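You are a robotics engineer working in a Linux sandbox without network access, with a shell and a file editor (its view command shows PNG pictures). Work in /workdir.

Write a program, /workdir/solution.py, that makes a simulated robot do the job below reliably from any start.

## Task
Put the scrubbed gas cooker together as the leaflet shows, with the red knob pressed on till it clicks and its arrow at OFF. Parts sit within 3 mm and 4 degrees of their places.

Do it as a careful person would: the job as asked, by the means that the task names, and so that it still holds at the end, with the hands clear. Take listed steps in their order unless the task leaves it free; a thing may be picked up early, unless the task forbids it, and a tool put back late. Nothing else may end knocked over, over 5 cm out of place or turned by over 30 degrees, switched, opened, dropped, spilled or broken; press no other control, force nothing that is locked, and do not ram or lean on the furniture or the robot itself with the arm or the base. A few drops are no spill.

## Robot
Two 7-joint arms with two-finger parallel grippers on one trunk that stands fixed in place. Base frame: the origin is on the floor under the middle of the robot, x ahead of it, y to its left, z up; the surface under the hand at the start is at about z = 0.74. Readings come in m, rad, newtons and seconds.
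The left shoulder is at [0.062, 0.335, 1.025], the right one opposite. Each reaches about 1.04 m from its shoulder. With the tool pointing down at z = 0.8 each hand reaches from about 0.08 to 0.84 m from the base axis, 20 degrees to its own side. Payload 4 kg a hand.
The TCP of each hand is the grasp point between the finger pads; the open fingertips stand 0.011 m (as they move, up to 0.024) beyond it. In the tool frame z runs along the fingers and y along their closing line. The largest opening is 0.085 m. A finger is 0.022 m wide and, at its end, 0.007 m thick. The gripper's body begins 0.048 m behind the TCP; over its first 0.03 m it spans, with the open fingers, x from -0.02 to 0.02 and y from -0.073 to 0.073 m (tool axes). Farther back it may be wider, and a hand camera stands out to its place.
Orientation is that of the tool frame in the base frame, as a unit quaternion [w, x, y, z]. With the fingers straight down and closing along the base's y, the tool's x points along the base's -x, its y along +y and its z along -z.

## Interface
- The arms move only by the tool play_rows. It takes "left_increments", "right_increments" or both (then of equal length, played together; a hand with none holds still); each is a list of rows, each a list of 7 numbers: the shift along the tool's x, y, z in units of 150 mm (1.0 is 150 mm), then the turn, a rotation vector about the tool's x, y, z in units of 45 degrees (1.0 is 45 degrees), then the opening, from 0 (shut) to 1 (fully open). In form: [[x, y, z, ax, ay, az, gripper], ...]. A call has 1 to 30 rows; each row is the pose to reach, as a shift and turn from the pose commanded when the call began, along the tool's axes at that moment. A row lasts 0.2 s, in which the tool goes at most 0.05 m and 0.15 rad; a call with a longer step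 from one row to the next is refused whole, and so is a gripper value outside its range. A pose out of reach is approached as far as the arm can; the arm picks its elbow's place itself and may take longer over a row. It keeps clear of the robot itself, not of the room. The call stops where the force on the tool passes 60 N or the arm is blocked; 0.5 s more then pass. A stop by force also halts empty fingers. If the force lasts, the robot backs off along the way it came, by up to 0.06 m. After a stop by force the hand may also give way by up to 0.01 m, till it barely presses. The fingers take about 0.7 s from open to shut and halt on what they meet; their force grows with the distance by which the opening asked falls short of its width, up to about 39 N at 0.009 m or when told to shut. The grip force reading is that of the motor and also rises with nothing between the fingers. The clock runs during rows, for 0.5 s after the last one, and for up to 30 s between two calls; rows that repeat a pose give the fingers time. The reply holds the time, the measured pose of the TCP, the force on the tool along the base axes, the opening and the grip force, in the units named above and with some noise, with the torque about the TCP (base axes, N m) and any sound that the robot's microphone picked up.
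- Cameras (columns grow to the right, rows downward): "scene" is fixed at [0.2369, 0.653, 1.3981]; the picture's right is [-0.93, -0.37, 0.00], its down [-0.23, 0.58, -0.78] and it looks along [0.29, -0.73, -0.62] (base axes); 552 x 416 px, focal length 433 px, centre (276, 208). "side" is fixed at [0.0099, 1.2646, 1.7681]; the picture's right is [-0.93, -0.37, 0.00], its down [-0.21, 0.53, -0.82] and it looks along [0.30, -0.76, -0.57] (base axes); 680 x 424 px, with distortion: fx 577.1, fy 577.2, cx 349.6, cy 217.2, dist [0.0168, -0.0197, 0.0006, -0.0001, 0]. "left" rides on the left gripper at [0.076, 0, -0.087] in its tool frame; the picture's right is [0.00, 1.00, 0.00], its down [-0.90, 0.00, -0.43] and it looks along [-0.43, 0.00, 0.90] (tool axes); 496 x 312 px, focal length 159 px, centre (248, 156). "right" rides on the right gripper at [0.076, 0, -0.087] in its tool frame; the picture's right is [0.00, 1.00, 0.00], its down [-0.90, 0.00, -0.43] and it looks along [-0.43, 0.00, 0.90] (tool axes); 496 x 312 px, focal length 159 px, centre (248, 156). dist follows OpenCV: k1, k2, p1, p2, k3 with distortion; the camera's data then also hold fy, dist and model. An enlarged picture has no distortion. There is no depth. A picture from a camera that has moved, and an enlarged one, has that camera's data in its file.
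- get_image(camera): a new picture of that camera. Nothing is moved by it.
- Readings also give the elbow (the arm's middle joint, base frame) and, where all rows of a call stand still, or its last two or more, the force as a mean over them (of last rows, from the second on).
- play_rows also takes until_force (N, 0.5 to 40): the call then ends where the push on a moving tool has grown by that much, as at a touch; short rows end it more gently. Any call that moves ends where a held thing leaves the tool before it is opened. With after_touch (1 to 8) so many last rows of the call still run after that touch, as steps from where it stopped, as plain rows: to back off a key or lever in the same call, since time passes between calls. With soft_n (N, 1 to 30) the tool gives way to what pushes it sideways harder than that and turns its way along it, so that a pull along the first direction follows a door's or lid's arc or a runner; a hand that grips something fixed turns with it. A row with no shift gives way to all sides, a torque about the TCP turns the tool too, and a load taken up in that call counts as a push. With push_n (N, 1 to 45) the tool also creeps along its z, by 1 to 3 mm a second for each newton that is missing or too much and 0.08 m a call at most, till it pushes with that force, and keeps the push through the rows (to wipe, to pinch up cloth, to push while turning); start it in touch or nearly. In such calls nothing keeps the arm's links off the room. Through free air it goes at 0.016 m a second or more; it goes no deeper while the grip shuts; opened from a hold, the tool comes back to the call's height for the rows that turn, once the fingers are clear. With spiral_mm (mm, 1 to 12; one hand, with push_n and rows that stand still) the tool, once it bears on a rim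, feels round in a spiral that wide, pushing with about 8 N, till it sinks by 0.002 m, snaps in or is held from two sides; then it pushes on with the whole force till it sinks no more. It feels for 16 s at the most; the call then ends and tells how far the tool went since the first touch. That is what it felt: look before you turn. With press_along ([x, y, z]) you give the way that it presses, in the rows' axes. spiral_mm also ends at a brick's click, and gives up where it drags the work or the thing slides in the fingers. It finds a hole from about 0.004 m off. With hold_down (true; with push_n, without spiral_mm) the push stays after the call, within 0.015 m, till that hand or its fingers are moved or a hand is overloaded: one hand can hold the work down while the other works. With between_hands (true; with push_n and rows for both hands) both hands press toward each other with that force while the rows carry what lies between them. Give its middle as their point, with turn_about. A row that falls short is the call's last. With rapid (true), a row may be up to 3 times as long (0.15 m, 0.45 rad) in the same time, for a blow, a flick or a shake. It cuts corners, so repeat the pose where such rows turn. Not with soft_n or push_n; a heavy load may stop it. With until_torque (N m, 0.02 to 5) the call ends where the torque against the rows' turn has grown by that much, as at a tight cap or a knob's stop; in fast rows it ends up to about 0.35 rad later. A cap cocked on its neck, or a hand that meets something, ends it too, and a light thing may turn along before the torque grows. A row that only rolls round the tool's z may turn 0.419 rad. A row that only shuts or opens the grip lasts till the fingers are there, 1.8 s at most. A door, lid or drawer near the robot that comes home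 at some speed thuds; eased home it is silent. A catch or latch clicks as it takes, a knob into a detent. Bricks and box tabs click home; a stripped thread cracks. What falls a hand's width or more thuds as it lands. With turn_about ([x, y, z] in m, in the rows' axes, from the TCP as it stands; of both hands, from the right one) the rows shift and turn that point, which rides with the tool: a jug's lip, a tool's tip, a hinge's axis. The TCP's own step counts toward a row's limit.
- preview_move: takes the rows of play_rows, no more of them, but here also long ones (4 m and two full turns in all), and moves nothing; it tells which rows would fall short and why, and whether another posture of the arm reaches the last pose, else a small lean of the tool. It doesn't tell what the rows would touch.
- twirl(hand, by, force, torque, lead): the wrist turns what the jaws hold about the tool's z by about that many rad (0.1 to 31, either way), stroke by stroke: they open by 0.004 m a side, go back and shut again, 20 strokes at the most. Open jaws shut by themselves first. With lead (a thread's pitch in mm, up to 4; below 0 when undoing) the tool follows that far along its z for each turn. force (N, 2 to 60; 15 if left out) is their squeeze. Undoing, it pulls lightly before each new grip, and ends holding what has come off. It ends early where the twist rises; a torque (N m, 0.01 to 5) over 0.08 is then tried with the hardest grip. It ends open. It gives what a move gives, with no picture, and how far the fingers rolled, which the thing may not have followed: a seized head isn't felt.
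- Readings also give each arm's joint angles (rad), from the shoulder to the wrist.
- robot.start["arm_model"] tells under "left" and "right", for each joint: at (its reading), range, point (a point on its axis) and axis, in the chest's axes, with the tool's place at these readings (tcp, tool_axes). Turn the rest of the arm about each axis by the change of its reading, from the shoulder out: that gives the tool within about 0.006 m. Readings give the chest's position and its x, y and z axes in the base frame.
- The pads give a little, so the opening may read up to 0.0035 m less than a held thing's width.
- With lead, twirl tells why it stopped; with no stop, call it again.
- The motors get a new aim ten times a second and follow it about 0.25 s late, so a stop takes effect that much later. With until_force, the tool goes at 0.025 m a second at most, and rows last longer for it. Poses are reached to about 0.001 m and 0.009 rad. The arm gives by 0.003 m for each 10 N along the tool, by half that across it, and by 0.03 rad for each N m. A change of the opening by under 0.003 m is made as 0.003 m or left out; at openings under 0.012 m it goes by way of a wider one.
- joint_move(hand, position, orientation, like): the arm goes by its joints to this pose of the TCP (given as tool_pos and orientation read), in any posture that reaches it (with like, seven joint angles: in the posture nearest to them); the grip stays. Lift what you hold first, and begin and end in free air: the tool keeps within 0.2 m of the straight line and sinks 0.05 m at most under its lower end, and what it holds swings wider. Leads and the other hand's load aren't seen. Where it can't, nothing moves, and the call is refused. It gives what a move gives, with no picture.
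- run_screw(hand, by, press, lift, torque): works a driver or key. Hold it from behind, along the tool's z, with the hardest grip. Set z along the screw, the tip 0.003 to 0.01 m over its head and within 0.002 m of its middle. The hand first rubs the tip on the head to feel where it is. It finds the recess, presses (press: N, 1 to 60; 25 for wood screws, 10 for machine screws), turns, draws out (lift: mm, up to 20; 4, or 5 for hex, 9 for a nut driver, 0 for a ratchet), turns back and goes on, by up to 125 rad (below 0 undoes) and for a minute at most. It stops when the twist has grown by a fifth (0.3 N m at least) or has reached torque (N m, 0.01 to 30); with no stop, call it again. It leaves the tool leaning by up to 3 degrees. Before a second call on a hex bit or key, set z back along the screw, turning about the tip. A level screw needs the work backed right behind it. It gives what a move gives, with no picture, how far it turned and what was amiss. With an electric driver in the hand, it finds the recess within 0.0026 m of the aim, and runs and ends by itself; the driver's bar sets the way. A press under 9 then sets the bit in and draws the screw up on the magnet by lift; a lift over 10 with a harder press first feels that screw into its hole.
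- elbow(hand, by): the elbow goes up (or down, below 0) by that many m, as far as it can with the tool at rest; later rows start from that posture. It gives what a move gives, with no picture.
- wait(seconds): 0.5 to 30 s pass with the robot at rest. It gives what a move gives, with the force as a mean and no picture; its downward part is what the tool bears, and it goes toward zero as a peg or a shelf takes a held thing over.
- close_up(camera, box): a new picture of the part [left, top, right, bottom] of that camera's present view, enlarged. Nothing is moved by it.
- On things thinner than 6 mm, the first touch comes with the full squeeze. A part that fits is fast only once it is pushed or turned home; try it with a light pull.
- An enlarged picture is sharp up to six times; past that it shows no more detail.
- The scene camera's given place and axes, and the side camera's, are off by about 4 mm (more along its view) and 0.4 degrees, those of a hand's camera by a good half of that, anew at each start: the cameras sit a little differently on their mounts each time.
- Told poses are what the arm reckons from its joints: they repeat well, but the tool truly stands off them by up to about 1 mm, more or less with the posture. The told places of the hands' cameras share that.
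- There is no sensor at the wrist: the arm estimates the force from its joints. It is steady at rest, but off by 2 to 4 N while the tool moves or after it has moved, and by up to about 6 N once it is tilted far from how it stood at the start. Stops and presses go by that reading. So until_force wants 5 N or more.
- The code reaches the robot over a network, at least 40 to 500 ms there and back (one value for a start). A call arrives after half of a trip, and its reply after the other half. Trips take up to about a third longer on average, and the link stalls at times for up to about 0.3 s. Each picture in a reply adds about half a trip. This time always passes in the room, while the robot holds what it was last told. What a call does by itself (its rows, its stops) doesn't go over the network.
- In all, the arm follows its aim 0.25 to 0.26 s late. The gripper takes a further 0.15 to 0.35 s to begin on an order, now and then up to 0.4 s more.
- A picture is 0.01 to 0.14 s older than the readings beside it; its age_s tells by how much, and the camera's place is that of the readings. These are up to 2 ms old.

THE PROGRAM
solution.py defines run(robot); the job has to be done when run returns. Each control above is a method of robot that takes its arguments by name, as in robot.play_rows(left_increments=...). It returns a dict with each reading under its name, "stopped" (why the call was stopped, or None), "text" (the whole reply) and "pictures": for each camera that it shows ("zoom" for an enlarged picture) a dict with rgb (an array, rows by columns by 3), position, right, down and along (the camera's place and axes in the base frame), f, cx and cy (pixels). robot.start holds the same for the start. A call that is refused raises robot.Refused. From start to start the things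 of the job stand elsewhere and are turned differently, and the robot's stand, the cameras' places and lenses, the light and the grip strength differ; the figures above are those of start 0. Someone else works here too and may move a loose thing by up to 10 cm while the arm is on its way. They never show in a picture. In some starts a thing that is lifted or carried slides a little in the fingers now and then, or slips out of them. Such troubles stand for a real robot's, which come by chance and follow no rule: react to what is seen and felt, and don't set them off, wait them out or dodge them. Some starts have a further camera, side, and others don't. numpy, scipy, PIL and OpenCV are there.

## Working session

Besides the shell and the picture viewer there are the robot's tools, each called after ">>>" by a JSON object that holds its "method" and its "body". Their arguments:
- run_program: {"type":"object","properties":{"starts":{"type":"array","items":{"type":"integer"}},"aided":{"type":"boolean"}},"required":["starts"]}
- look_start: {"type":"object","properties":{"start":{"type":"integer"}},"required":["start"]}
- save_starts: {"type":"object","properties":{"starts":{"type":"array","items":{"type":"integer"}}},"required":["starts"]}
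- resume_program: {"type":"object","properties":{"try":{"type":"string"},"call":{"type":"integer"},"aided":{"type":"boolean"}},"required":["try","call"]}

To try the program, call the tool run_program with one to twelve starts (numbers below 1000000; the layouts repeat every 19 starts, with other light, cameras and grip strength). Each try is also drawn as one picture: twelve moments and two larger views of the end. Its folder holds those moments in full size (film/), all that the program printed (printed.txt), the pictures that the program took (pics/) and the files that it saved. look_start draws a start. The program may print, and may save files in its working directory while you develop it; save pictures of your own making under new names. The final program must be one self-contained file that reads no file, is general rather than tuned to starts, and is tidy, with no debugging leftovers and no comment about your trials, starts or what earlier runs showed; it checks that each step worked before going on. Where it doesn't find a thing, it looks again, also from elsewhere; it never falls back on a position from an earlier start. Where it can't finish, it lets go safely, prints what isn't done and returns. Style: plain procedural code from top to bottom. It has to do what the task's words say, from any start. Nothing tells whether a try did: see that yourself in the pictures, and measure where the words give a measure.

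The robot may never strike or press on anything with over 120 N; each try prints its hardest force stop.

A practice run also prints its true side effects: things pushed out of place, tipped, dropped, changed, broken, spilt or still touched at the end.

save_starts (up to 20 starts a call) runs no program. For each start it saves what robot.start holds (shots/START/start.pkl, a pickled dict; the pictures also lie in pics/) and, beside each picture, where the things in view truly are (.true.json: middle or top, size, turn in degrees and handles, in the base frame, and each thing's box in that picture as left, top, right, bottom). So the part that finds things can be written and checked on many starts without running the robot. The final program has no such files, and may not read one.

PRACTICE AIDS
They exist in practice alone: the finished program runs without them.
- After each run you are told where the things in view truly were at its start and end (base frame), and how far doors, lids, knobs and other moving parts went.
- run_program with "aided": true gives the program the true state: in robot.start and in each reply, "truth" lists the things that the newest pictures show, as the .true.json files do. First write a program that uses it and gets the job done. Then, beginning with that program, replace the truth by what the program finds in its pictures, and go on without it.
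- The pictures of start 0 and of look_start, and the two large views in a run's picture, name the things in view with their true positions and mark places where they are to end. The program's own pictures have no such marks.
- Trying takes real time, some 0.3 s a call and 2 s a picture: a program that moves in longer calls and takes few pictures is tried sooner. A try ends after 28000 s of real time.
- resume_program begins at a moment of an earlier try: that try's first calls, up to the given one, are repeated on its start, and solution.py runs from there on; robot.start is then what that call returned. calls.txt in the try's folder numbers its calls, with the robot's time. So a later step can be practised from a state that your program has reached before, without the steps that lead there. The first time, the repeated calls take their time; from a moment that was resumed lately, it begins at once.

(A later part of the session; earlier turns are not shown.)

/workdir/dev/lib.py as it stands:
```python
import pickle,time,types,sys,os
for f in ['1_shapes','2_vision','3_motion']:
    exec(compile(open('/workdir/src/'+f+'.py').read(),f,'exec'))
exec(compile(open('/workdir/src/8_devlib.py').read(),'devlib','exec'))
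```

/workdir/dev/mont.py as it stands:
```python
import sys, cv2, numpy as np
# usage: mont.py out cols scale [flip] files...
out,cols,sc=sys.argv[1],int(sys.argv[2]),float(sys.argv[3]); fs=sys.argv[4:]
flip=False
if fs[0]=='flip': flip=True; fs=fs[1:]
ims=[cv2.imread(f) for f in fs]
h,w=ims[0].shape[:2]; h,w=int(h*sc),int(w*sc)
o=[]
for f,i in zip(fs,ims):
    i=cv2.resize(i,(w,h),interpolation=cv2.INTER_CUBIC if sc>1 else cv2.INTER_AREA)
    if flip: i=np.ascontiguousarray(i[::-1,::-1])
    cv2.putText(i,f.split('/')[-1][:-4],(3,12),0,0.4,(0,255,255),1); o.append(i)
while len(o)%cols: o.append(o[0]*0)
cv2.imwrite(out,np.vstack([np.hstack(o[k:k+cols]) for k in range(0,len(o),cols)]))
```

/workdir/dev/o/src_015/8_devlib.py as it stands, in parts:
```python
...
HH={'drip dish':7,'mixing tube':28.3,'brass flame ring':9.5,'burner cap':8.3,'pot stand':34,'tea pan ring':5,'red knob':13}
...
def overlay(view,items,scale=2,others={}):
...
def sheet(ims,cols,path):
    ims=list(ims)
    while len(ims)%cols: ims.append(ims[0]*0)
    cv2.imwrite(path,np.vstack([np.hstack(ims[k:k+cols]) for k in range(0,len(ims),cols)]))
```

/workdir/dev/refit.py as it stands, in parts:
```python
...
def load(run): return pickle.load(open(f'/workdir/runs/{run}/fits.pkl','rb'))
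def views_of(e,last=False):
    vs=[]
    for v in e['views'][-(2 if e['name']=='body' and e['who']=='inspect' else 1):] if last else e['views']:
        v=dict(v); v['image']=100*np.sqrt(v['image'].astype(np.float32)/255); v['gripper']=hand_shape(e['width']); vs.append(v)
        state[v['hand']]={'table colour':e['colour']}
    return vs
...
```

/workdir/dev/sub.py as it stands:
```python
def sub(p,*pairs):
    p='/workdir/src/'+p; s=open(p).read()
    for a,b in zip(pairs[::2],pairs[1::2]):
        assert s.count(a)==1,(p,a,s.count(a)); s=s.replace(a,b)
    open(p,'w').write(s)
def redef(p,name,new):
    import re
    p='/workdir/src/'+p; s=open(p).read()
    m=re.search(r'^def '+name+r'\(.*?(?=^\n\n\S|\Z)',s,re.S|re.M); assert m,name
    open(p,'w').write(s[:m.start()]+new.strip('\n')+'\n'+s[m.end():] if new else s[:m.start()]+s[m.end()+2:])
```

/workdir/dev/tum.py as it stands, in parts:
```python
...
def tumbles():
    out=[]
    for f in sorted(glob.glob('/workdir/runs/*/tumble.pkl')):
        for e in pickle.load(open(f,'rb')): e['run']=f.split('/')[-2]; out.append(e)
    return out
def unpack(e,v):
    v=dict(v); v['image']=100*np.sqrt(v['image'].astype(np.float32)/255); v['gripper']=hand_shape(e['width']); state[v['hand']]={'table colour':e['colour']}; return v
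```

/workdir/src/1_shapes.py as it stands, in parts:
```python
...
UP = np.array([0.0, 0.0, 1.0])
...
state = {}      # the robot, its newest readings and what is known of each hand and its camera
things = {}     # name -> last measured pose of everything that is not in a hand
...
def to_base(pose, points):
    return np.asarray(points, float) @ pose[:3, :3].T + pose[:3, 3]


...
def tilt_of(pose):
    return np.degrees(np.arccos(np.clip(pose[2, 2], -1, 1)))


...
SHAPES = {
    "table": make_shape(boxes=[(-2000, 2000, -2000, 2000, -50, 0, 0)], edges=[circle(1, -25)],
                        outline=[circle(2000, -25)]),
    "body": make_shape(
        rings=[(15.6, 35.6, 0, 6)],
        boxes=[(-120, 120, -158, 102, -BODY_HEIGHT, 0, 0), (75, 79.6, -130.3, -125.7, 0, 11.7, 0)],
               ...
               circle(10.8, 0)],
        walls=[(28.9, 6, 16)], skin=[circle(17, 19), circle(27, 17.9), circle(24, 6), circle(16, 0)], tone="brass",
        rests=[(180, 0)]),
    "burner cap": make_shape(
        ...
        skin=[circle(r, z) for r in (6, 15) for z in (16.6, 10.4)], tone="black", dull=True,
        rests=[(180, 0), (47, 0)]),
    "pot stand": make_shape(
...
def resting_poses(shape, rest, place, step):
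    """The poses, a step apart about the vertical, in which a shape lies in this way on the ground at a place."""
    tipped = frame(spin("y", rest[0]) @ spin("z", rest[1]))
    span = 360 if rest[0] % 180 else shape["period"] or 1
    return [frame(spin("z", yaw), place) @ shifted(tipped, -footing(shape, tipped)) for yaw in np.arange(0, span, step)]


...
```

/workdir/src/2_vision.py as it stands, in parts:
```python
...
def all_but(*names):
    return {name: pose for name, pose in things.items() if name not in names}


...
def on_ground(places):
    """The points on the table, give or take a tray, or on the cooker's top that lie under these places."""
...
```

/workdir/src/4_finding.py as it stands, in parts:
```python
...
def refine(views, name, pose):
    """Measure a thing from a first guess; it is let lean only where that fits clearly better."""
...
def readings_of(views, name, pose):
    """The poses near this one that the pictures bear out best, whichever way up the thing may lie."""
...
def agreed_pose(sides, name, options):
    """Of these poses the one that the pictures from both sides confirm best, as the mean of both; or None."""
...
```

>>> {"method": "run_program", "body": {"starts": [1,4,5,12], "aided": true}}

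```text
start 1: the program ran to its end; ended at 869 s after 446 calls; force stops 0; side effects: stove cap was dropped, not set down; stove tube was dropped, not set down; stove crown was dropped, not set down; picture: runs/019_start1/film.png
truly, at the start (base frame, m): small cooker body middle [0.65, -0.026, 0.782], turned -86.0 degrees; drip dish middle [0.72, -0.275, 0.751], turned -90.0 degrees; mixing tube middle [0.665, -0.41, 0.772], turned -90.0 degrees; brass flame ring middle [0.416, -0.296, 0.749], turned -34.0 degrees; burner cap middle [0.591, -0.255, 0.752], turned -90.0 degrees; black pot stand middle [0.673, 0.246, 0.778], turned -96.0 degrees; tea pan ring middle [0.59, 0.391, 0.749], turned -96.0 degrees; red flame knob middle [0.544, 0.268, 0.757], turned -26.0 degrees; right cooker tray middle [0.685, -0.325, 0.745], turned -90.0 degrees; left cooker tray middle [0.65, 0.296, 0.745], turned -96.0 degrees
truly, at the end (base frame, m): small cooker body middle [0.65, -0.026, 0.782], turned -86.0 degrees; drip dish middle [0.667, -0.024, 0.819], turned -38.0 degrees; mixing tube middle [0.666, -0.025, 0.81], turned 177.0 degrees; brass flame ring middle [0.666, -0.025, 0.842], turned 167.0 degrees; burner cap middle [0.666, -0.025, 0.852], turned -58.0 degrees; black pot stand middle [0.667, -0.025, 0.846], turned -86.0 degrees; tea pan ring middle [0.667, -0.025, 0.875], turned -86.0 degrees; red flame knob middle [0.544, -0.111, 0.825], turned -86.0 degrees; left cooker tray middle [0.65, 0.296, 0.745], turned -96.0 degrees; right cooker tray middle [0.685, -0.325, 0.745], turned -90.0 degrees
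mixing tube: hook drop
brass flame ring: hook drop
burner cap: hook drop
red knob: hook drop
The cooker is assembled.

start 4: the program ran to its end; ended at 741 s after 352 calls; force stops 0; side effects: stove tube was dropped, not set down; stove crown was dropped, not set down; stove cap was dropped, not set down; picture: runs/019_start4/film.png
truly, at the start (base frame, m): small cooker body middle [0.694, 0.081, 0.782], turned -88.0 degrees; drip dish middle [0.758, -0.17, 0.751], turned -89.0 degrees; mixing tube middle [0.705, -0.306, 0.772], turned -89.0 degrees; brass flame ring middle [0.479, -0.231, 0.749], turned -36.0 degrees; burner cap middle [0.629, -0.152, 0.752], turned -89.0 degrees; black pot stand middle [0.722, 0.353, 0.778], turned -97.0 degrees; tea pan ring middle [0.641, 0.5, 0.749], turned -97.0 degrees; red flame knob middle [0.594, 0.377, 0.757], turned -27.0 degrees; right cooker tray middle [0.724, -0.221, 0.745], turned -89.0 degrees
truly, at the end (base frame, m): small cooker body middle [0.694, 0.081, 0.782], turned -88.0 degrees; drip dish middle [0.711, 0.081, 0.819], turned -59.0 degrees; mixing tube middle [0.711, 0.082, 0.81], turned 126.0 degrees; brass flame ring middle [0.712, 0.083, 0.842], turned 176.0 degrees; burner cap middle [0.577, -0.259, 0.76], turned 166.0 degrees; black pot stand middle [0.722, 0.353, 0.778], turned -97.0 degrees; tea pan ring middle [0.641, 0.5, 0.749], turned -97.0 degrees; red flame knob middle [0.594, 0.377, 0.757], turned -27.0 degrees; left cooker tray middle [0.7, 0.404, 0.745], turned -97.0 degrees
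mixing tube: hook drop
brass flame ring: hook drop
burner cap: the burner cap is no longer where it was
burner cap: hook drop
burner cap: there is no way to grip the burner cap
burner cap: there is no way to grip the burner cap
burner cap: there is no way to grip the burner cap
burner cap: there is no way to grip the burner cap
burner cap: there is no way to grip the burner cap
burner cap: there is no way to grip the burner cap
giving up on the burner cap
Not in place: burner cap, pot stand, tea pan ring, red knob

start 5: the program ran to its end; ended at 907 s after 473 calls; force stops 0; side effects: stove knob is still touched; picture: runs/019_start5/film.png
truly, at the start (base frame, m): small cooker body middle [0.634, -0.072, 0.782], turned -91.0 degrees; drip dish middle [0.72, -0.325, 0.751], turned -90.0 degrees; mixing tube middle [0.665, -0.46, 0.772], turned -90.0 degrees; brass flame ring middle [0.489, -0.354, 0.749], turned 144.0 degrees; burner cap middle [0.591, -0.305, 0.752], turned -90.0 degrees; black pot stand middle [0.676, 0.203, 0.778], turned -75.0 degrees; tea pan ring middle [0.546, 0.309, 0.749], turned -75.0 degrees; red flame knob middle [0.548, 0.177, 0.757], turned -5.0 degrees; right cooker tray middle [0.685, -0.375, 0.745], turned -90.0 degrees; left cooker tray middle [0.636, 0.243, 0.745], turned -75.0 degrees
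truly, at the end (base frame, m): small cooker body middle [0.634, -0.072, 0.782], turned -91.0 degrees; drip dish middle [0.651, -0.072, 0.819], turned -42.0 degrees; mixing tube middle [0.651, -0.073, 0.81], turned 0.0 degrees; brass flame ring middle [0.651, -0.073, 0.842], turned -63.0 degrees; burner cap middle [0.651, -0.073, 0.852], turned 101.0 degrees; black pot stand middle [0.652, -0.074, 0.846], turned -92.0 degrees; tea pan ring middle [0.652, -0.074, 0.875], turned -91.0 degrees; red flame knob middle [0.402, 0.419, 0.991], turned 90.0 degrees; right cooker tray middle [0.685, -0.375, 0.745], turned -90.0 degrees; left cooker tray middle [0.636, 0.243, 0.745], turned -75.0 degrees
mixing tube: hook drop
brass flame ring: hook drop
burner cap: hook drop
pot stand: the pot stand slipped in the fingers
red knob: hook drop
red knob: the left arm cannot reach its goal
red knob: the left arm cannot rise
red knob: the left arm cannot rise
red knob: the left arm cannot rise
red knob: the left arm cannot rise
red knob: the left arm cannot rise
red knob: the left arm cannot rise
giving up on the red knob
the left arm cannot rise
Not in place: red knob

start 12: the program ran to its end; ended at 826 s after 411 calls; force stops 0; side effects: stove knob is still touched; stove crown was dropped, not set down; stove tube was dropped, not set down; picture: runs/019_start12/film.png
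truly, at the start (base frame, m): small cooker body middle [0.633, 0.029, 0.782], turned -99.0 degrees; drip dish middle [0.72, -0.225, 0.751], turned -90.0 degrees; mixing tube middle [0.665, -0.36, 0.772], turned -90.0 degrees; brass flame ring middle [0.591, -0.282, 0.753], turned -105.0 degrees; burner cap middle [0.591, -0.205, 0.752], turned -90.0 degrees; black pot stand middle [0.696, 0.332, 0.778], turned -85.0 degrees; tea pan ring middle [0.587, 0.46, 0.749], turned -85.0 degrees; red flame knob middle [0.566, 0.33, 0.757], turned -15.0 degrees; right cooker tray middle [0.685, -0.275, 0.745], turned -90.0 degrees
truly, at the end (base frame, m): small cooker body middle [0.623, 0.049, 0.782], turned -104.0 degrees; drip dish middle [0.639, 0.046, 0.819], turned -90.0 degrees; mixing tube middle [0.639, 0.045, 0.81], turned -102.0 degrees; brass flame ring middle [0.64, 0.044, 0.842], turned -18.0 degrees; burner cap middle [0.64, 0.044, 0.852], turned -169.0 degrees; black pot stand middle [0.64, 0.044, 0.846], turned -104.0 degrees; tea pan ring middle [0.64, 0.044, 0.875], turned -104.0 degrees; red flame knob middle [0.417, -0.419, 1.009], turned -114.0 degrees; left cooker tray middle [0.664, 0.378, 0.745], turned -85.0 degrees; right cooker tray middle [0.685, -0.275, 0.745], turned -90.0 degrees
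mixing tube: hook drop
brass flame ring: hook drop
burner cap: hook drop
red knob: hook drop
red knob: the left arm fell short of its goal
red knob: the right arm was stopped on its way
red knob: the right arm was stopped on its way
red knob: the right arm was stopped on its way
red knob: the right arm was stopped on its way
red knob: the right arm was stopped on its way
red knob: the right arm was stopped on its way
giving up on the red knob
the right arm was stopped on its way
Not in place: red knob
```

```bash
cd /workdir && for s in 1 4 5 12; do echo "=== $s"; grep -E "HOOK landed|plan_grip|plan_hand|hand_over|!!|SHORT|set_down|candidates|Error|STOP: stopped.*(block|60 N)" runs/019_start$s/log.txt | grep -v "^ *2[0-9]\.[0-9] .*candidates" | cut -c1-230 | sed "s/'size': [^]]*],//; s/'name': //; s/array//g" | head -42; done
```

```text
=== 1
  66.9 #20 plan_grip ['drip dish'] ('right', 'direct', 'twist -46 lean 27 pitch 27', 'clutter 0.00')
 115.7 #48 plan_grip ['mixing tube'] ('right', 'direct', 'twist -0 lean 10 pitch 10', 'clutter 0.00')
 153.5 HOOK landed {'mixing tube', 'centre': [0.459, 0.036, 0.768],  'yaw': 172.0, 'tilt': 180, 'foot_top_z': [0.74, 0.797]}
 169.9 #80 candidates ['mixing tube'] [(([459.,  39., 798.]), 180), (([ 623., -121.,  755.]), 69), (([ 593., -121.,  755.]), 69)]
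 194.6 #85 plan_grip ['mixing tube'] ('right', 'FOOT', 'twist 29 lean 0 pitch 180', 'clutter 0.00')
 224.2 #94 plan_handover ['right'] ['twist 0 lean 90', 'twist 6 lean 89']
 256.5 #106 hand_over ['right'] left
 318.5 #131 plan_grip ['brass flame ring'] ('right', 'direct', 'twist 75 lean 10 pitch 10', 'clutter 0.02')
 354.8 HOOK landed {'brass flame ring', 'centre': [0.433, -0.208, 0.749],  'yaw': -88.0, 'tilt': 180, 'foot_top_z': [0.74, 0.759]}
 373.0 #165 candidates ['brass flame ring'] [(([ 434., -205.,  741.]), 0)]
 380.7 #169 plan_grip ['brass flame ring'] ('right', 'FOOT', 'twist 46 lean 0 pitch 180', 'clutter 0.01')
 396.7 #176 plan_handover ['right'] ['twist -30 lean 90', 'twist -19 lean 94']
 425.6 #190 hand_over ['right'] left
 466.0 #213 plan_grip ['burner cap'] ('right', 'direct', 'twist -15 lean 10 pitch 10', 'clutter 0.02')
 498.1 HOOK landed {'burner cap', 'centre': [0.449, -0.241, 0.748],  'yaw': -47.0, 'tilt': 0, 'foot_top_z': [0.74, 0.757]}
 516.3 #245 candidates ['burner cap'] [(([ 449., -238.,  741.]), 0), (([602., 188., 749.]), 47)]
 522.8 #249 plan_grip ['burner cap'] ('right', 'direct', 'twist 45 lean 10 pitch 10', 'clutter 0.00')
 572.7 #282 plan_grip ['pot stand'] ('left', 'direct', 'twist -51 lean 10 pitch 10', 'clutter 0.00')
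 633.3 #318 plan_grip ['tea pan ring'] ('left', 'direct', 'twist -36 lean 10 pitch 10', 'clutter 0.00')
 693.6 #353 plan_grip ['red knob'] ('left', 'direct', 'twist 64 lean 10 pitch 10', 'clutter 0.00')
 731.4 HOOK landed {'red flame knob', 'centre': [0.513, 0.145, 0.753],  'yaw': -35.0, 'tilt': 0, 'foot_top_z': [0.74, 0.766]}
 762.1 #388 candidates ['red knob'] [(([512., 145., 741.]), 0), (([510., 148., 760.]), 92)]
 775.0 #392 plan_grip ['red knob'] ('left', 'direct', 'twist 54 lean 10 pitch 10', 'clutter 0.13')
 809.5 #409 set_down ['left'] 
 821.4 #414 plan_grip ['red knob'] ('left', 'direct', 'twist -147 lean 10 pitch 10', 'clutter 0.00')
=== 4
  66.9 #21 plan_grip ['drip dish'] ('right', 'direct', 'twist -44 lean 27 pitch 27', 'clutter 0.00')
 118.5 #50 plan_grip ['mixing tube'] ('right', 'direct', 'twist 1 lean 20 pitch 20', 'clutter 0.00')
 154.6 HOOK landed {'mixing tube', 'centre': [0.493, 0.218, 0.763],  'yaw': 124.0, 'tilt': 69, 'foot_top_z': [0.726, 0.801]}
 179.6 #84 candidates ['mixing tube'] [(([482., 238., 755.]), 69), (([ 478., -230.,  799.]), 180), (([ 602., -104.,  741.]), 0)]
 201.6 #89 plan_grip ['mixing tube'] ('left', 'FOOT', 'twist -64 lean 21 pitch 90', 'clutter 0.00')
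 219.2 #97 plan_handover ['left'] ['twist -60 lean 30', 'twist 5 lean 60']
 247.4 #108 hand_over ['left'] right
 293.1 #130 plan_grip ['brass flame ring'] ('left', 'direct', 'twist -32 lean 10 pitch 10', 'clutter 0.00')
 334.7 HOOK landed {'brass flame ring', 'centre': [0.434, 0.249, 0.749],  'yaw': -113.0, 'tilt': 180, 'foot_top_z': [0.74, 0.759]}
 360.1 #165 candidates ['brass flame ring'] [(([435., 250., 760.]), 180)]
 367.5 #169 plan_grip ['brass flame ring'] ('left', 'FOOT', 'twist -45 lean 0 pitch 180', 'clutter 0.00')
 384.8 #178 plan_handover ['left'] ['twist -30 lean 90', 'twist -58 lean 76']
 412.8 #192 hand_over ['left'] right
 446.3 #215 plan_grip ['burner cap'] ('left', 'direct', 'twist -15 lean 20 pitch 20', 'clutter 0.01')
 454.5 !! #219 pick_up the burner cap is no longer where it was
 479.8 #237 candidates ['burner cap'] [(([ 626., -207.,  742.]), 0), (([757., 263., 750.]), 47), (([713., 135., 819.]), 47)]
 486.2 #241 plan_grip ['burner cap'] ('right', 'direct', 'twist -15 lean 20 pitch 20', 'clutter 0.01')
 519.8 HOOK landed {'burner cap', 'centre': [0.577, -0.259, 0.76],  'yaw': 166.0, 'tilt': 90, 'foot_top_z': [0.733, 0.787]}
 544.0 #276 candidates ['burner cap'] [(([ 596., -113.,  749.]), 47), (([ 537., -537.,  759.]), 180), (([ 584., -254.,  749.]), 47)]
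 563.4 !! #284 plan_grip there is no way to grip the burner cap
 563.4 !! #284 pick_up there is no way to grip the burner cap
 591.9 !! #297 plan_grip there is no way to grip the burner cap
 591.9 !! #297 pick_up there is no way to grip the burner cap
 629.8 !! #310 plan_grip there is no way to grip the burner cap
 629.8 !! #310 pick_up there is no way to grip the burner cap
 663.0 !! #323 plan_grip there is no way to grip the burner cap
 663.0 !! #323 pick_up there is no way to grip the burner cap
 694.0 !! #336 plan_grip there is no way to grip the burner cap
 694.0 !! #336 pick_up there is no way to grip the burner cap
 726.6 !! #349 plan_grip there is no way to grip the burner cap
 726.6 !! #349 pick_up there is no way to grip the burner cap
=== 5
  60.4 #20 plan_grip ['drip dish'] ('right', 'direct', 'twist -45 lean 27 pitch 27', 'clutter 0.00')
 113.7 #52 plan_grip ['mixing tube'] ('right', 'direct', 'twist -14 lean 0 pitch 0', 'clutter 0.00')
 151.2 HOOK landed {'mixing tube', 'centre': [0.407, -0.055, 0.763],  'yaw': 67.0, 'tilt': 69, 'foot_top_z': [0.716, 0.81]}
 169.4 #84 candidates ['mixing tube'] [(([ 595., -167.,  755.]), 69), (([ 575., -167.,  755.]), 69), (([425., -73., 755.]), 69)]
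 238.2 #99 plan_grip ['mixing tube'] ('right', 'direct', 'twist 126 lean 40 pitch 30', 'clutter 0.00')
 310.9 #133 plan_grip ['brass flame ring'] ('right', 'direct', 'twist 75 lean 0 pitch 0', 'clutter 0.02')
 346.1 HOOK landed {'brass flame ring', 'centre': [0.462, -0.163, 0.749],  'yaw': 17.0, 'tilt': 180, 'foot_top_z': [0.74, 0.759]}
 365.5 #166 candidates ['brass flame ring'] [(([ 460., -162.,  760.]), 180)]
 372.2 #170 plan_grip ['brass flame ring'] ('left', 'FOOT', 'twist -15 lean 15 pitch 165', 'clutter 0.03')
 389.8 #179 plan_handover ['left'] ['twist 30 lean 90', 'twist 18 lean 83']
 418.9 #191 hand_over ['left'] right
 450.1 #213 plan_grip ['burner cap'] ('right', 'direct', 'twist -15 lean 5 pitch 5', 'clutter 0.01')
 483.9 HOOK landed {'burner cap', 'centre': [0.461, -0.014, 0.748],  'yaw': 152.0, 'tilt': 180, 'foot_top_z': [0.74, 0.757]}
 499.3 #246 candidates ['burner cap'] [(([460., -14., 758.]), 180), (([559., 255., 749.]), 47), (([527., 257., 749.]), 47)]
 506.7 #250 plan_grip ['burner cap'] ('right', 'FOOT', 'twist 0 lean 0 pitch 180', 'clutter 0.09')
 517.2 #258 plan_handover ['right'] ['twist 30 lean 90', 'twist 54 lean 79']
 546.4 #270 hand_over ['right'] left
 580.5 #294 plan_grip ['pot stand'] ('left', 'direct', 'twist -30 lean 10 pitch 10', 'clutter 0.00')
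 598.8 !! #304 put_in_place the pot stand slipped in the fingers
 629.2 #319 plan_grip ['pot stand'] ('left', 'direct', 'twist -30 lean 10 pitch 10', 'clutter 0.00')
 695.1 #357 plan_grip ['tea pan ring'] ('left', 'direct', 'twist -15 lean 15 pitch 15', 'clutter 0.00')
 744.8 #393 plan_grip ['red knob'] ('right', 'direct', 'twist 85 lean 15 pitch 15', 'clutter 0.00')
 783.0 HOOK landed {'red flame knob', 'centre': [0.456, -0.164, 0.753],  'yaw': 136.0, 'tilt': 0, 'foot_top_z': [0.74, 0.766]}
 806.3 #427 candidates ['red knob'] [(([ 454., -163.,  741.]), 0)]
 824.9 #431 plan_grip ['red knob'] ('left', 'direct', 'twist 45 lean 30 pitch 30', 'clutter 0.17')
 848.9    #448 SHORT ['left hand out of reach, approached as far as the arm can: row 25 (row 25: joint 4 at its end (1 is at the shoulder); short by 0.002 m and 0.07 rad)'] [([-2.576, -1.395, -2.745, 0.021, -0.866, 1.957, 1.957], 
 856.4    #449 SHORT ['left hand out of reach, approached as far as the arm can: row 1 (row 1: joint 4 at its end (1 is at the shoulder); short by 0.002 m and 0.087 rad)'] [([-2.574, -1.396, -2.745, 0.019, -0.866, 1.958, 1.962], [
 863.6    #452 SHORT ['left hand out of reach, approached as far as the arm can: row 10 (row 10: joint 4 at its end (1 is at the shoulder); short by 0.002 m and 0.105 rad)'] [([-2.154, -1.398, -1.714, 0.03, -0.925, 1.937, -1.895],
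 866.8    #453 SHORT ['left hand out of reach, approached as far as the arm can: row 1 (row 1: joint 4 at its end (1 is at the shoulder); short by 0.002 m and 0.087 rad)'] [([-2.159, -1.398, -1.717, 0.019, -0.929, 1.944, -1.922], 
 868.0    #454 SHORT ['left hand out of reach, approached as far as the arm can: row 1 (row 1: joint 4 at its end (1 is at the shoulder); short by 0.002 m and 0.087 rad)'] [([-2.161, -1.398, -1.719, 0.019, -0.929, 1.95, -1.934], [
 869.1    #455 SHORT ['left hand out of reach, approached as far as the arm can: row 1 (row 1: joint 4 at its end (1 is at the shoulder); short by 0.002 m and 0.087 rad)'] [([-2.131, -1.391, -1.712, 0.091, -0.925, 1.927, -1.918], 
 870.3    #456 SHORT ['left hand out of reach, approached as far as the arm can: row 1 (row 1: joint 4 at its end (1 is at the shoulder); short by 0.002 m and 0.087 rad)'] [([-2.152, -1.396, -1.719, 0.049, -0.932, 1.946, -1.958], 
 871.4 !! #456 settle the left arm cannot reach its goal
 871.4 !! #456 lower_into_seat the left arm cannot reach its goal
 871.4 !! #456 put_in_place the left arm cannot reach its goal
 873.6    #458 SHORT ['left hand out of reach, approached as far as the arm can: row 3 (row 3: joint 4 at its end (1 is at the shoulder); short by 0.004 m and 0.0 rad)'] [([-2.164, -1.374, -1.721, 0.019, -0.934, 1.972, -1.962], [0
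 874.9 !! #458 clear_hands the left arm cannot rise
 877.0    #460 SHORT ['left hand out of reach, approached as far as the arm can: row 3 (row 3: joint 4 at its end (1 is at the shoulder); short by 0.006 m and 0.0 rad)'] [([-2.164, -1.358, -1.719, 0.019, -0.93, 1.983, -1.955], [0.
 878.3 !! #460 clear_hands the left arm cannot rise
 880.5    #462 SHORT ['left hand out of reach, approached as far as the arm can: row 3 (row 3: joint 4 at its end (1 is at the shoulder); short by 0.007 m and 0.0 rad)'] [([-2.164, -1.342, -1.719, 0.019, -0.929, 1.993, -1.946], [0
 881.8 !! #462 clear_hands the left arm cannot rise
 883.9    #464 SHORT ['left hand out of reach, approached as far as the arm can: row 3 (row 3: joint 4 at its end (1 is at the shoulder); short by 0.007 m and 0.0 rad)'] [([-2.164, -1.332, -1.717, 0.019, -0.927, 2.0, -1.941], [0.2
=== 12
  67.3 #20 plan_grip ['drip dish'] ('right', 'direct', 'twist 62 lean 27 pitch 27', 'clutter 0.00')
 126.6 #49 plan_grip ['mixing tube'] ('right', 'direct', 'twist 0 lean 10 pitch 10', 'clutter 0.00')
 170.3 HOOK landed {'mixing tube', 'centre': [0.453, -0.083, 0.763],  'yaw': 177.0, 'tilt': 69, 'foot_top_z': [0.716, 0.81]}
 189.1 #80 plan_grip ['mixing tube'] ('right', 'direct', 'twist -76 lean 39 pitch 30', 'clutter 0.00')
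 261.6 #110 plan_grip ['brass flame ring'] ('right', 'direct', 'twist -2 lean 20 pitch 20', 'clutter 0.04')
 297.6 HOOK landed {'brass flame ring', 'centre': [0.398, -0.266, 0.749],  'yaw': 78.0, 'tilt': 180, 'foot_top_z': [0.74, 0.759]}
 318.4 #144 candidates ['brass flame ring'] [(([ 399., -263.,  759.]), 180)]
 327.1 #148 plan_grip ['brass flame ring'] ('right', 'FOOT', 'twist 31 lean 0 pitch 180', 'clutter 0.00')
 345.8 #158 plan_handover ['right'] ['twist -30 lean 90', 'twist -21 lean 95']
 377.3 #170 hand_over ['right'] left
 418.1 #193 plan_grip ['burner cap'] ('right', 'direct', 'twist -15 lean 10 pitch 10', 'clutter 0.01')
 453.3 HOOK landed {'burner cap', 'centre': [0.447, -0.203, 0.748],  'yaw': -169.0, 'tilt': 0, 'foot_top_z': [0.74, 0.757]}
 473.0 #227 candidates ['burner cap'] [(([ 448., -200.,  741.]), 0), (([535., -12., 819.]), 47), (([492., -53., 819.]), 47)]
 480.7 #231 plan_grip ['burner cap'] ('left', 'direct', 'twist -30 lean 5 pitch 5', 'clutter 0.00')
 528.4 #263 plan_grip ['pot stand'] ('left', 'direct', 'twist -40 lean 10 pitch 10', 'clutter 0.00')
 593.6 #301 plan_grip ['tea pan ring'] ('left', 'direct', 'twist -25 lean 5 pitch 5', 'clutter 0.00')
 650.9 #336 plan_grip ['red knob'] ('left', 'direct', 'twist 75 lean 0 pitch 0', 'clutter 0.00')
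 684.9 HOOK landed {'red flame knob', 'centre': [0.354, 0.205, 0.757],  'yaw': -53.0, 'tilt': 90, 'foot_top_z': [0.735, 0.78]}
 719.0 #370 candidates ['red knob'] [(([346., 195., 760.]), 92), (([352., 195., 760.]), 92)]
 738.5 #374 plan_grip ['red knob'] ('right', 'FOOT', 'twist 37 lean 12 pitch 90', 'clutter 0.04')
 760.6 #382 plan_handover ['right'] ['twist 60 lean 30', 'twist 87 lean 64']
 767.2    #386 SHORT ['left hand out of reach, approached as far as the arm can: row 12 (row 12: joint 6 at its end (1 is at the shoulder); short by 0.007 m and 0.035 rad)'] [([-0.084, 0.782, -0.421, 0.86, -0.026, 2.054, -1.239], 
 772.9 !! #386 hand_over the left arm fell short of its goal
 782.1    #390 play_rows {} STOP: stopped in row 19 (right hand): the arm was blocked (forearm on something outside); the commanded po [] [[-5.0, 0.9, 4.1]]
 786.8 !! #390 set_down the right arm was stopped on its way
 786.8 !! #390 clear_hands the right arm was stopped on its way
 790.5    #393 play_rows {} STOP: stopped in row 3 (right hand): the arm was blocked (forearm on something outside); the commanded pos [] [[-1.9, -1.4, 0.3]]
 791.9 !! #393 set_down the right arm was stopped on its way
 791.9 !! #393 clear_hands the right arm was stopped on its way
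 795.6    #396 play_rows {} STOP: stopped in row 3 (right hand): the arm was blocked (forearm on something outside); the commanded pos [] [[-1.8, -1.4, -0.4]]
 797.0 !! #396 set_down the right arm was stopped on its way
 797.0 !! #396 clear_hands the right arm was stopped on its way
 800.7    #399 play_rows {} STOP: stopped in row 3 (right hand): the arm was blocked (forearm on something outside); the commanded pos [] [[-2.0, -2.2, 0.4]]
 802.1 !! #399 set_down the right arm was stopped on its way
 802.1 !! #399 clear_hands the right arm was stopped on its way
 805.8    #402 play_rows {} STOP: stopped in row 3 (right hand): the arm was blocked (forearm on something outside); the commanded pos [] [[-2.8, -2.1, -0.2]]
 807.3 !! #402 set_down the right arm was stopped on its way
 807.3 !! #402 clear_hands the right arm was stopped on its way
 811.1    #405 play_rows {} STOP: stopped in row 3 (right hand): the arm was blocked; the commanded pose is now the measured one [] [[-3.0, -1.2, 0.5]]
 812.6 !! #405 set_down the right arm was stopped on its way
 812.6 !! #405 clear_hands the right arm was stopped on its way
 816.4    #408 play_rows {} STOP: stopped in row 3 (right hand): the arm was blocked (forearm on something outside); the commanded pos [] [[-2.4, -1.5, 1.4]]
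```

```bash
cd /workdir && grep -A3 "#276 cand" runs/019_start4/log.txt | cut -c1-200; grep -E "fit#" runs/019_start4/log.txt | tail -3 | cut -c1-200; echo; sed -n '/#431 plan_grip/,/#449/p' runs/019_start5/log.txt | cut -c1-330; echo; sed -n '/#374 plan_grip/,/#393 play/p' runs/019_start12/log.txt | cut -c1-330; ls runs/019_start12/film
```

```text
 544.0 #276 candidates ['burner cap'] [(array([ 596., -113.,  749.]), 47), (array([ 537., -537.,  759.]), 180), (array([ 584., -254.,  749.]), 47)]
 563.4   fit#58 inspect right burner cap q=0.46 [ 575.1 -267.6  761.9] moved [0. 0. 0.] 0.0 tilt 124.4 err [-1.9 -8.6  1.9] yaw -0.0 ttilt 90
 563.4   fit#59 inspect right burner cap q=0.56 [ 575.1 -267.6  761.9] moved [0. 0. 0.] 0.0 tilt 124.4 err [-1.9 -8.6  1.9] yaw -0.0 ttilt 90
 563.4 #284 locate ['burner cap'] 
 712.6   fit#77 inspect left body q=0.92 [710.7  82.1 781.9] moved [0. 0. 0.] 0.0 tilt 0.0 err [-0.8  0.5  0. ] yaw -0.5 ttilt 0
 726.6   fit#78 inspect right burner cap q=0.32 [ 576.7 -269.4  753.9] moved [0. 0. 0.] 0.0 tilt 119.1 err [ -0.3 -10.4  -6.1] yaw 0.0 ttilt 90
 726.6   fit#79 inspect right burner cap q=0.30 [ 576.7 -269.4  753.9] moved [0. 0. 0.] 0.0 tilt 119.1 err [ -0.3 -10.4  -6.1] yaw 0.0 ttilt 90

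 824.9 #431 plan_grip ['red knob'] ('left', 'direct', 'twist 45 lean 30 pitch 30', 'clutter 0.17')
 835.5   fit#100 pick_up left red knob q=1.00 [ 456.9 -163.7  753.5] moved [ 2.1 -0.  -0.1] 0.3 tilt 0.0 err [0.9 0.3 0.5] yaw -0.2 ttilt 0
 838.5 #438 settle ['left'] [-0.5 -0.   0.4]
 842.0   close: off [ 0.1  0.  -0.5] [-1.4, -0.7, 0.7] -> [ 0.1 -0.1 -0. ] [-2.0, -1.1, 2.3]
 843.5   fit#101 measure_load left red knob q=0.99 [ 458.  -164.1  770.5] moved [-0.1 -0.7 -0.6] 0.5 tilt 0.5 err [ 1.   0.9 -0.5] yaw 0.1 ttilt 1
 843.5 #442 pick_up ['red knob'] width 10.1 force 41.9
 843.5 #442 staging_pose ['left'] [ 0.   0.  21.7]
 848.9   fit#102 measure_load left red knob q=0.72 [ 521.7 -146.2  846. ] moved [ 0.8 -0.4  0.1] 2.5 tilt 1.6 err [ 1.7 -0.2 -0. ] yaw 179.0 ttilt 0
 848.9   fit#103 measure_guide left body q=1.00 [652.3 -73.  781.2] moved [ 2.3 -0.9 -0.2] 0.0 tilt 0.0 err [ 0.8 -0.7 -0.7] yaw -0.3 ttilt 0
 848.9    #448 SHORT ['left hand out of reach, approached as far as the arm can: row 25 (row 25: joint 4 at its end (1 is at the shoulder); short by 0.002 m and 0.07 rad)'] [([-2.576, -1.395, -2.745, 0.021, -0.866, 1.957, 1.957], [0.4009, 0.093, 1.0962], [0.5287, -0.1474, 0.8717])]
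 856.4    #449 SHORT ['left hand out of reach, approached as far as the arm can: row 1 (row 1: joint 4 at its end (1 is at the shoulder); short by 0.002 m and 0.087 rad)'] [([-2.574, -1.396, -2.745, 0.019, -0.866, 1.958, 1.962], [0.4, 0.0918, 1.0958], [0.5274, -0.1477, 0.8719])]

 738.5 #374 plan_grip ['red knob'] ('right', 'FOOT', 'twist 37 lean 12 pitch 90', 'clutter 0.04')
 753.3   fit#90 pick_up right red knob q=0.68 [354.8 206.5 757.3] moved [-0.8  1.5 -0. ] 1.5 tilt 90.6 err [0.8 1.5 0.3] yaw -178.9 ttilt 90
 755.0 #378 settle ['right'] [ 0.1 -0.4  0.5]
 759.1   close: off [-0.5 -0.2 -0. ] [1.2, 0.2, 1.7] -> [-0.5 -0.2  0.3] [1.2, 0.0, 1.8]
 760.6   fit#91 measure_load right red knob q=0.58 [354.1 207.9 774.4] moved [-0.7  0.9 -1.2] 0.6 tilt 90.1 err [ 0.1  0.9 -0.6] yaw 178.5 ttilt 91
 760.6 #382 pick_up ['red knob'] width 35.3 force 37.6
 760.6 #382 plan_handover ['right'] ['twist 60 lean 30', 'twist 87 lean 64']
 767.2   fit#92 measure_load right red knob q=0.52 [ 477.5   10.1 1025.1] moved [ 0.7  0.3 -0.7] 0.6 tilt 63.3 err [-0.5  2.1 -0.9] yaw 54.4 ttilt 65
 767.2    #386 SHORT ['left hand out of reach, approached as far as the arm can: row 12 (row 12: joint 6 at its end (1 is at the shoulder); short by 0.007 m and 0.035 rad)'] [([-0.084, 0.782, -0.421, 0.86, -0.026, 2.054, -1.239], [0.3528, 0.3611, 1.325], [0.4915, 0.2338, 1.0627])]
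 772.9 !! #386 hand_over the left arm fell short of its goal
 782.1    #390 TRUTH MOVED small cooker body [0.633, 0.029, 0.782] -> [0.627, 0.039, 0.782] yaw -99.0 -101.0 tilt 0
 782.1    #390 play_rows {} STOP: stopped in row 19 (right hand): the arm was blocked (forearm on something outside); the commanded po [] [[-5.0, 0.9, 4.1]]
 786.8 !! #390 set_down the right arm was stopped on its way
 786.8 !! #390 clear_hands the right arm was stopped on its way
 790.5    #393 TRUTH MOVED small cooker body [0.627, 0.039, 0.782] -> [0.625, 0.043, 0.782] yaw -101.0 -102.0 tilt 0
 790.5    #393 play_rows {} STOP: stopped in row 3 (right hand): the arm was blocked (forearm on something outside); the commanded pos [] [[-1.9, -1.4, 0.3]]
00_0s.png
01_54s.png
02_81s.png
03_110s.png
04_151s.png
05_206s.png
06_278s.png
07_359s.png
08_444s.png
09_549s.png
10_685s.png
11_826s.png
```

View /workdir/runs/019_start12/film.png

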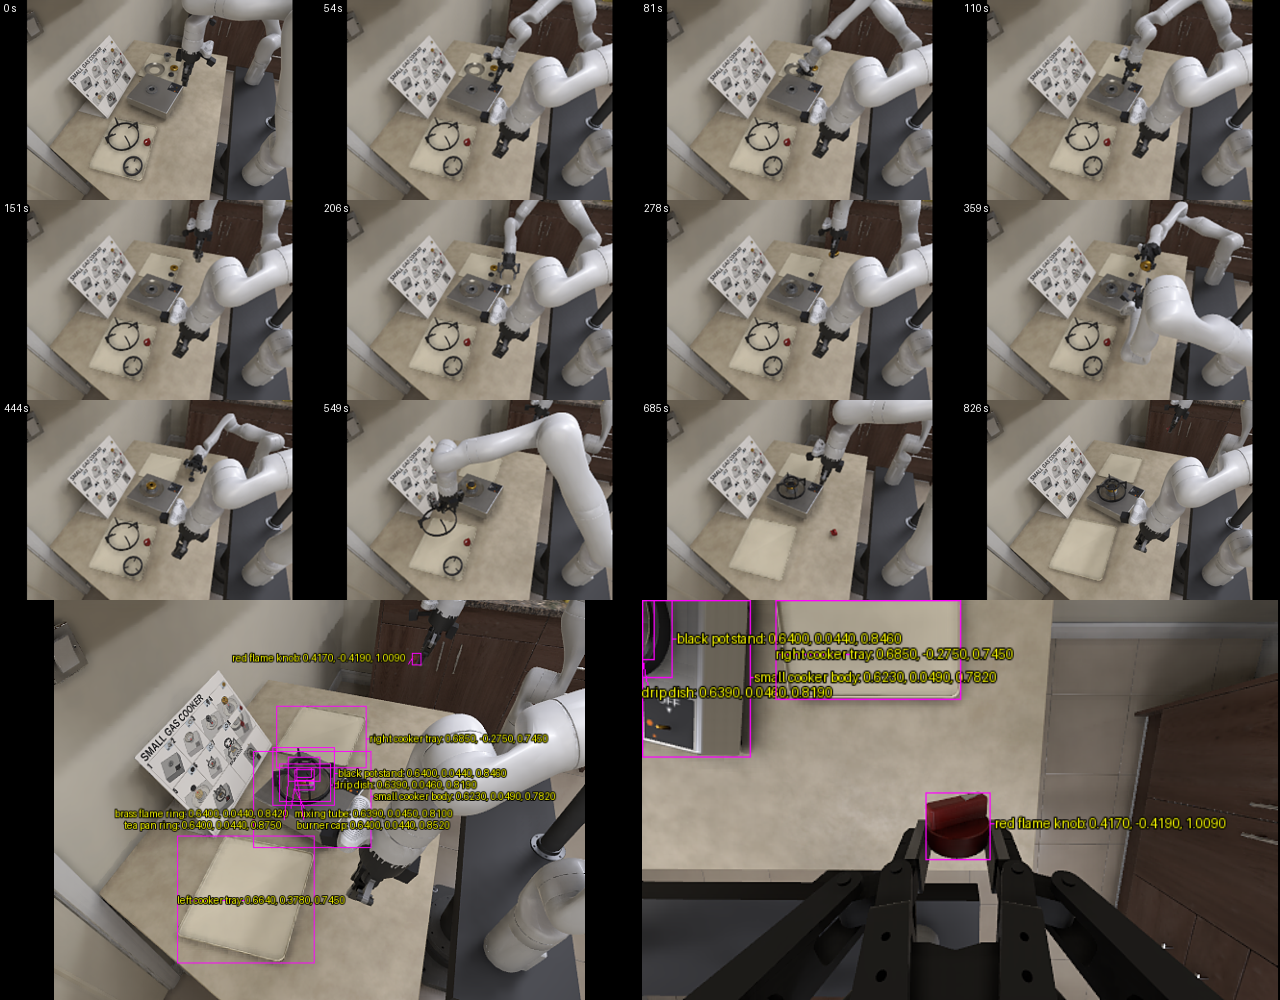

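```bash
cd /workdir && python3 dev/mont.py dev/m.png 3 1.0 runs/019_start5/f101.jpg runs/019_start5/f102.jpg runs/019_start12/f092.jpg runs/019_start4/f058.jpg runs/019_start4/f059.jpg runs/019_start12/f091.jpg
```

```text
(no output)
```

View /workdir/dev/m.png

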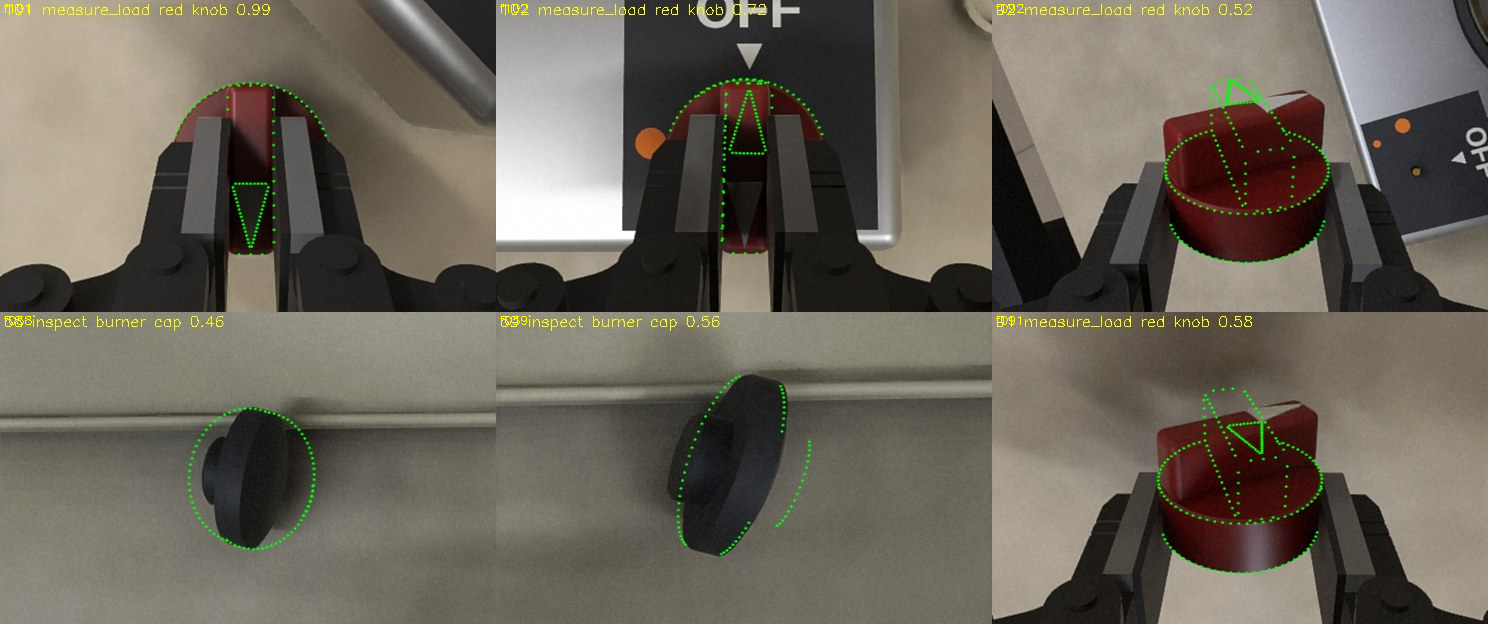

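```bash
cd /workdir && cat dev/refit.py | head -30; cat dev/tum.py; cat dev/t_tum.py; grep -E "fit#8[6-9]" runs/019_start12/log.txt | cut -c1-200
```

```text
exec(open('/workdir/dev/lib.py').read())
np.set_printoptions(precision=1,suppress=True,linewidth=200)
def load(run): return pickle.load(open(f'/workdir/runs/{run}/fits.pkl','rb'))
def views_of(e,last=False):
    vs=[]
    for v in e['views'][-(2 if e['name']=='body' and e['who']=='inspect' else 1):] if last else e['views']:
        v=dict(v); v['image']=100*np.sqrt(v['image'].astype(np.float32)/255); v['gripper']=hand_shape(e['width']); vs.append(v)
        state[v['hand']]={'table colour':e['colour']}
    return vs
def terr(e,p):
    t=e['truth']
    if not t: return np.zeros(3)
    T=true_pose([t],e['name'])
    if e['name']=='body': return p[:3,3]-T[:3,3]
    return to_base(p,UP*HH[e['name']])-(T[:3,3]+UP*HH[e['name']])
if __name__=='__main__':
    F=load(sys.argv[1]); ims=[]
    for k in map(int,sys.argv[2:]):
        e=F[k]; vs=views_of(e,True); sh=SHAPES[e['name']]; t=time.time()
        p,q=measure(vs,sh,e['pose'],e['spread'],e['others'],vs[-1]['tool'][:3,:3] if e['who']=='measure_load' else np.eye(3))
        print(k,e['who'],e['name'],'q %.2f -> %.2f'%(e['q'],q),terr(e,e['out']),terr(e,p),'tilt %.1f -> %.1f'%(tilt_of(e['out']),tilt_of(p)),e['truth'] and e['truth']['tilt'],'%.1fs'%(time.time()-t))
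        im=overlay(vs[-1],[(sh,p)],1,e['others']); cv2.putText(im,'%d %.2f'%(k,q),(3,14),0,.5,(0,255,255),1); ims.append(im)
    sheet(ims[:15],3,'/workdir/dev/m.png')
exec(open('/workdir/dev/refit.py').read().split("if __name__")[0])
import glob
def tumbles():
    out=[]
    for f in sorted(glob.glob('/workdir/runs/*/tumble.pkl')):
        for e in pickle.load(open(f,'rb')): e['run']=f.split('/')[-2]; out.append(e)
    return out
def unpack(e,v):
    v=dict(v); v['image']=100*np.sqrt(v['image'].astype(np.float32)/255); v['gripper']=hand_shape(e['width']); state[v['hand']]={'table colour':e['colour']}; return v
exec(open('/workdir/dev/tum.py').read())
exec(compile(open('/workdir/src/4_finding.py').read(),'find','exec'))
state['fitted']=[]; ims=[]
sel=sys.argv[1]; 
for n,e in enumerate(tumbles()):
    name=e['name']
    if sel!='all' and sel not in name: continue
    things.clear(); things.update(e['things']); t=time.time(); sh=SHAPES[name]; c=1000*np.array(e['truth']['centre'])
    over=unpack(e,e['over']); sides=[[unpack(e,v)] for v in e['views']]
    C=[(0,p) for p in candidates([over],name,sh["rests"])]; t1=time.time()-t
    d=[np.linalg.norm((to_base(p,sh['centre'])-c)[:2]) for s,p in C]
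    msg='%s %s tt%3d cand %s'%(e['run'][4:].ljust(7),name[-8:],e['truth']['tilt'],' '.join('%.2f/%d/t%d'%(s,x,tilt_of(p)) for (s,p),x in zip(C,d)))
    near=[p for (s,p),x in zip(C,d) if x<25]
    pose=near[0] if near else resting_poses(sh,(0,0),on_ground(c[None])[0],400)[0]
    opts=[]
    for vs in sides:
        opts+=readings_of(vs,name,pose)
        if opts: pose=opts[0]
    p=agreed_pose(sides,name,opts)
    if p is None: print(msg,'-> NONE',[round(tilt_of(o)) for o in opts]); p=pose
    else: print(msg,'->',to_base(p,UP*HH[name])-c,'tilt %.0f'%tilt_of(p),'q %.2f %.2f'%tuple(refine(vs,name,p)[1] for vs in sides),'%.0f+%.0fs'%(t1,time.time()-t-t1),flush=True)
    if e['truth']['tilt']>5: ims.append(overlay(sides[0][0],[(sh,p)],1,all_but(name))[:,80:-80])
sheet(ims[:20],5,'/workdir/dev/m.png')
 697.4   fit#86 inspect right body q=0.97 [649.7  26.8 780.9] moved [0. 0. 0.] 0.0 tilt 0.0 err [-0.6  0.6 -0.9] yaw -0.4 ttilt 0
 697.4   fit#87 inspect right body q=0.58 [649.7  26.8 780.9] moved [0. 0. 0.] 0.0 tilt 0.0 err [-0.6  0.6 -0.9] yaw -0.4 ttilt 0
 738.5   fit#88 inspect left red knob q=0.77 [355.6 205.  757.3] moved [0. 0. 0.] 0.0 tilt 90.6 err [1.6 0.  0.3] yaw -177.4 ttilt 90
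 738.5   fit#89 inspect left red knob q=0.75 [355.6 205.  757.3] moved [0. 0. 0.] 0.0 tilt 90.6 err [1.6 0.  0.3] yaw -177.4 ttilt 90
```

```bash
cd /workdir && cat > dev/t_insp.py <<'E'
exec(open('/workdir/dev/tum.py').read())
exec(compile(open('/workdir/src/4_finding.py').read(),'find','exec'))
state['fitted']=[]; ims=[]
def cases(args):
    for a in args:
        if ':' in a:
            run,k=a.split(':'); F=load(run); e,f=F[int(k)],F[int(k)+1]
            yield a,e['name'],e['truth'],e['others'],[views_of(e),views_of(f)]
        else:
            for e in tumbles():
                if a in e['name'] and e['truth']['tilt']>5: yield e['run'],e['name'],e['truth'],e['things'],[[unpack(e,v)] for v in e['views']]
for a,name,truth,others,sides in cases(sys.argv[1:]):
    things.clear(); things.update(others); t=time.time(); sh=SHAPES[name]; c=1000*np.array(truth['centre'])
    pose=resting_poses(sh,(0,0),on_ground(c[None]+(4,-5,0))[0],400)[0]; opts=[]
    for vs in sides:
        opts+=readings_of(vs,name,pose)
        if opts: pose=opts[0]
    p=agreed_pose(sides,name,opts)
    if p is None: print(a,'-> NONE',[round(tilt_of(o)) for o in opts]); p=pose
    else: print(a,name,'->',to_base(p,UP*HH[name])-c,'tilt %.0f/%d'%(tilt_of(p),truth['tilt']),'q %.2f %.2f'%tuple(refine(vs,name,p)[1] for vs in sides),'%.0fs'%(time.time()-t),flush=True)
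    for vs in sides: ims.append(overlay(vs[0],[(sh,p)],1,all_but(name))[:,80:-80])
sheet(ims[:20],4,'/workdir/dev/m.png')
E
python3 - <<'E'
exec(open('/workdir/dev/sub.py').read())
sub('1_shapes.py','rests=[(180, 0), (47, 0)]','rests=[(180, 0), (47, 0), (90, 0)]','''tone="brass",
        rests=[(180, 0)]''','''tone="brass",
        rests=[(180, 0), (90, 0)]''')
E
python3 dev/t_insp.py 019_start12:88 019_start4:58 knob
```

```text
019_start12:88 red knob -> [1.6 0.1 0.5] tilt 91/90 q 0.77 0.80 15s
019_start4:58 burner cap -> [-1.5 -8.7 -0. ] tilt 91/90 q 0.72 0.53 12s
016_start0 red knob -> [ 0.5 -0.9 -1.9] tilt 135/135 q 0.88 0.85 15s
016_start2 red knob -> [ 1.   0.4 -0.6] tilt 87/88 q 0.95 0.87 12s
016_start6 red knob -> [0.9 1.7 0.2] tilt 100/102 q 0.77 0.93 20s
```

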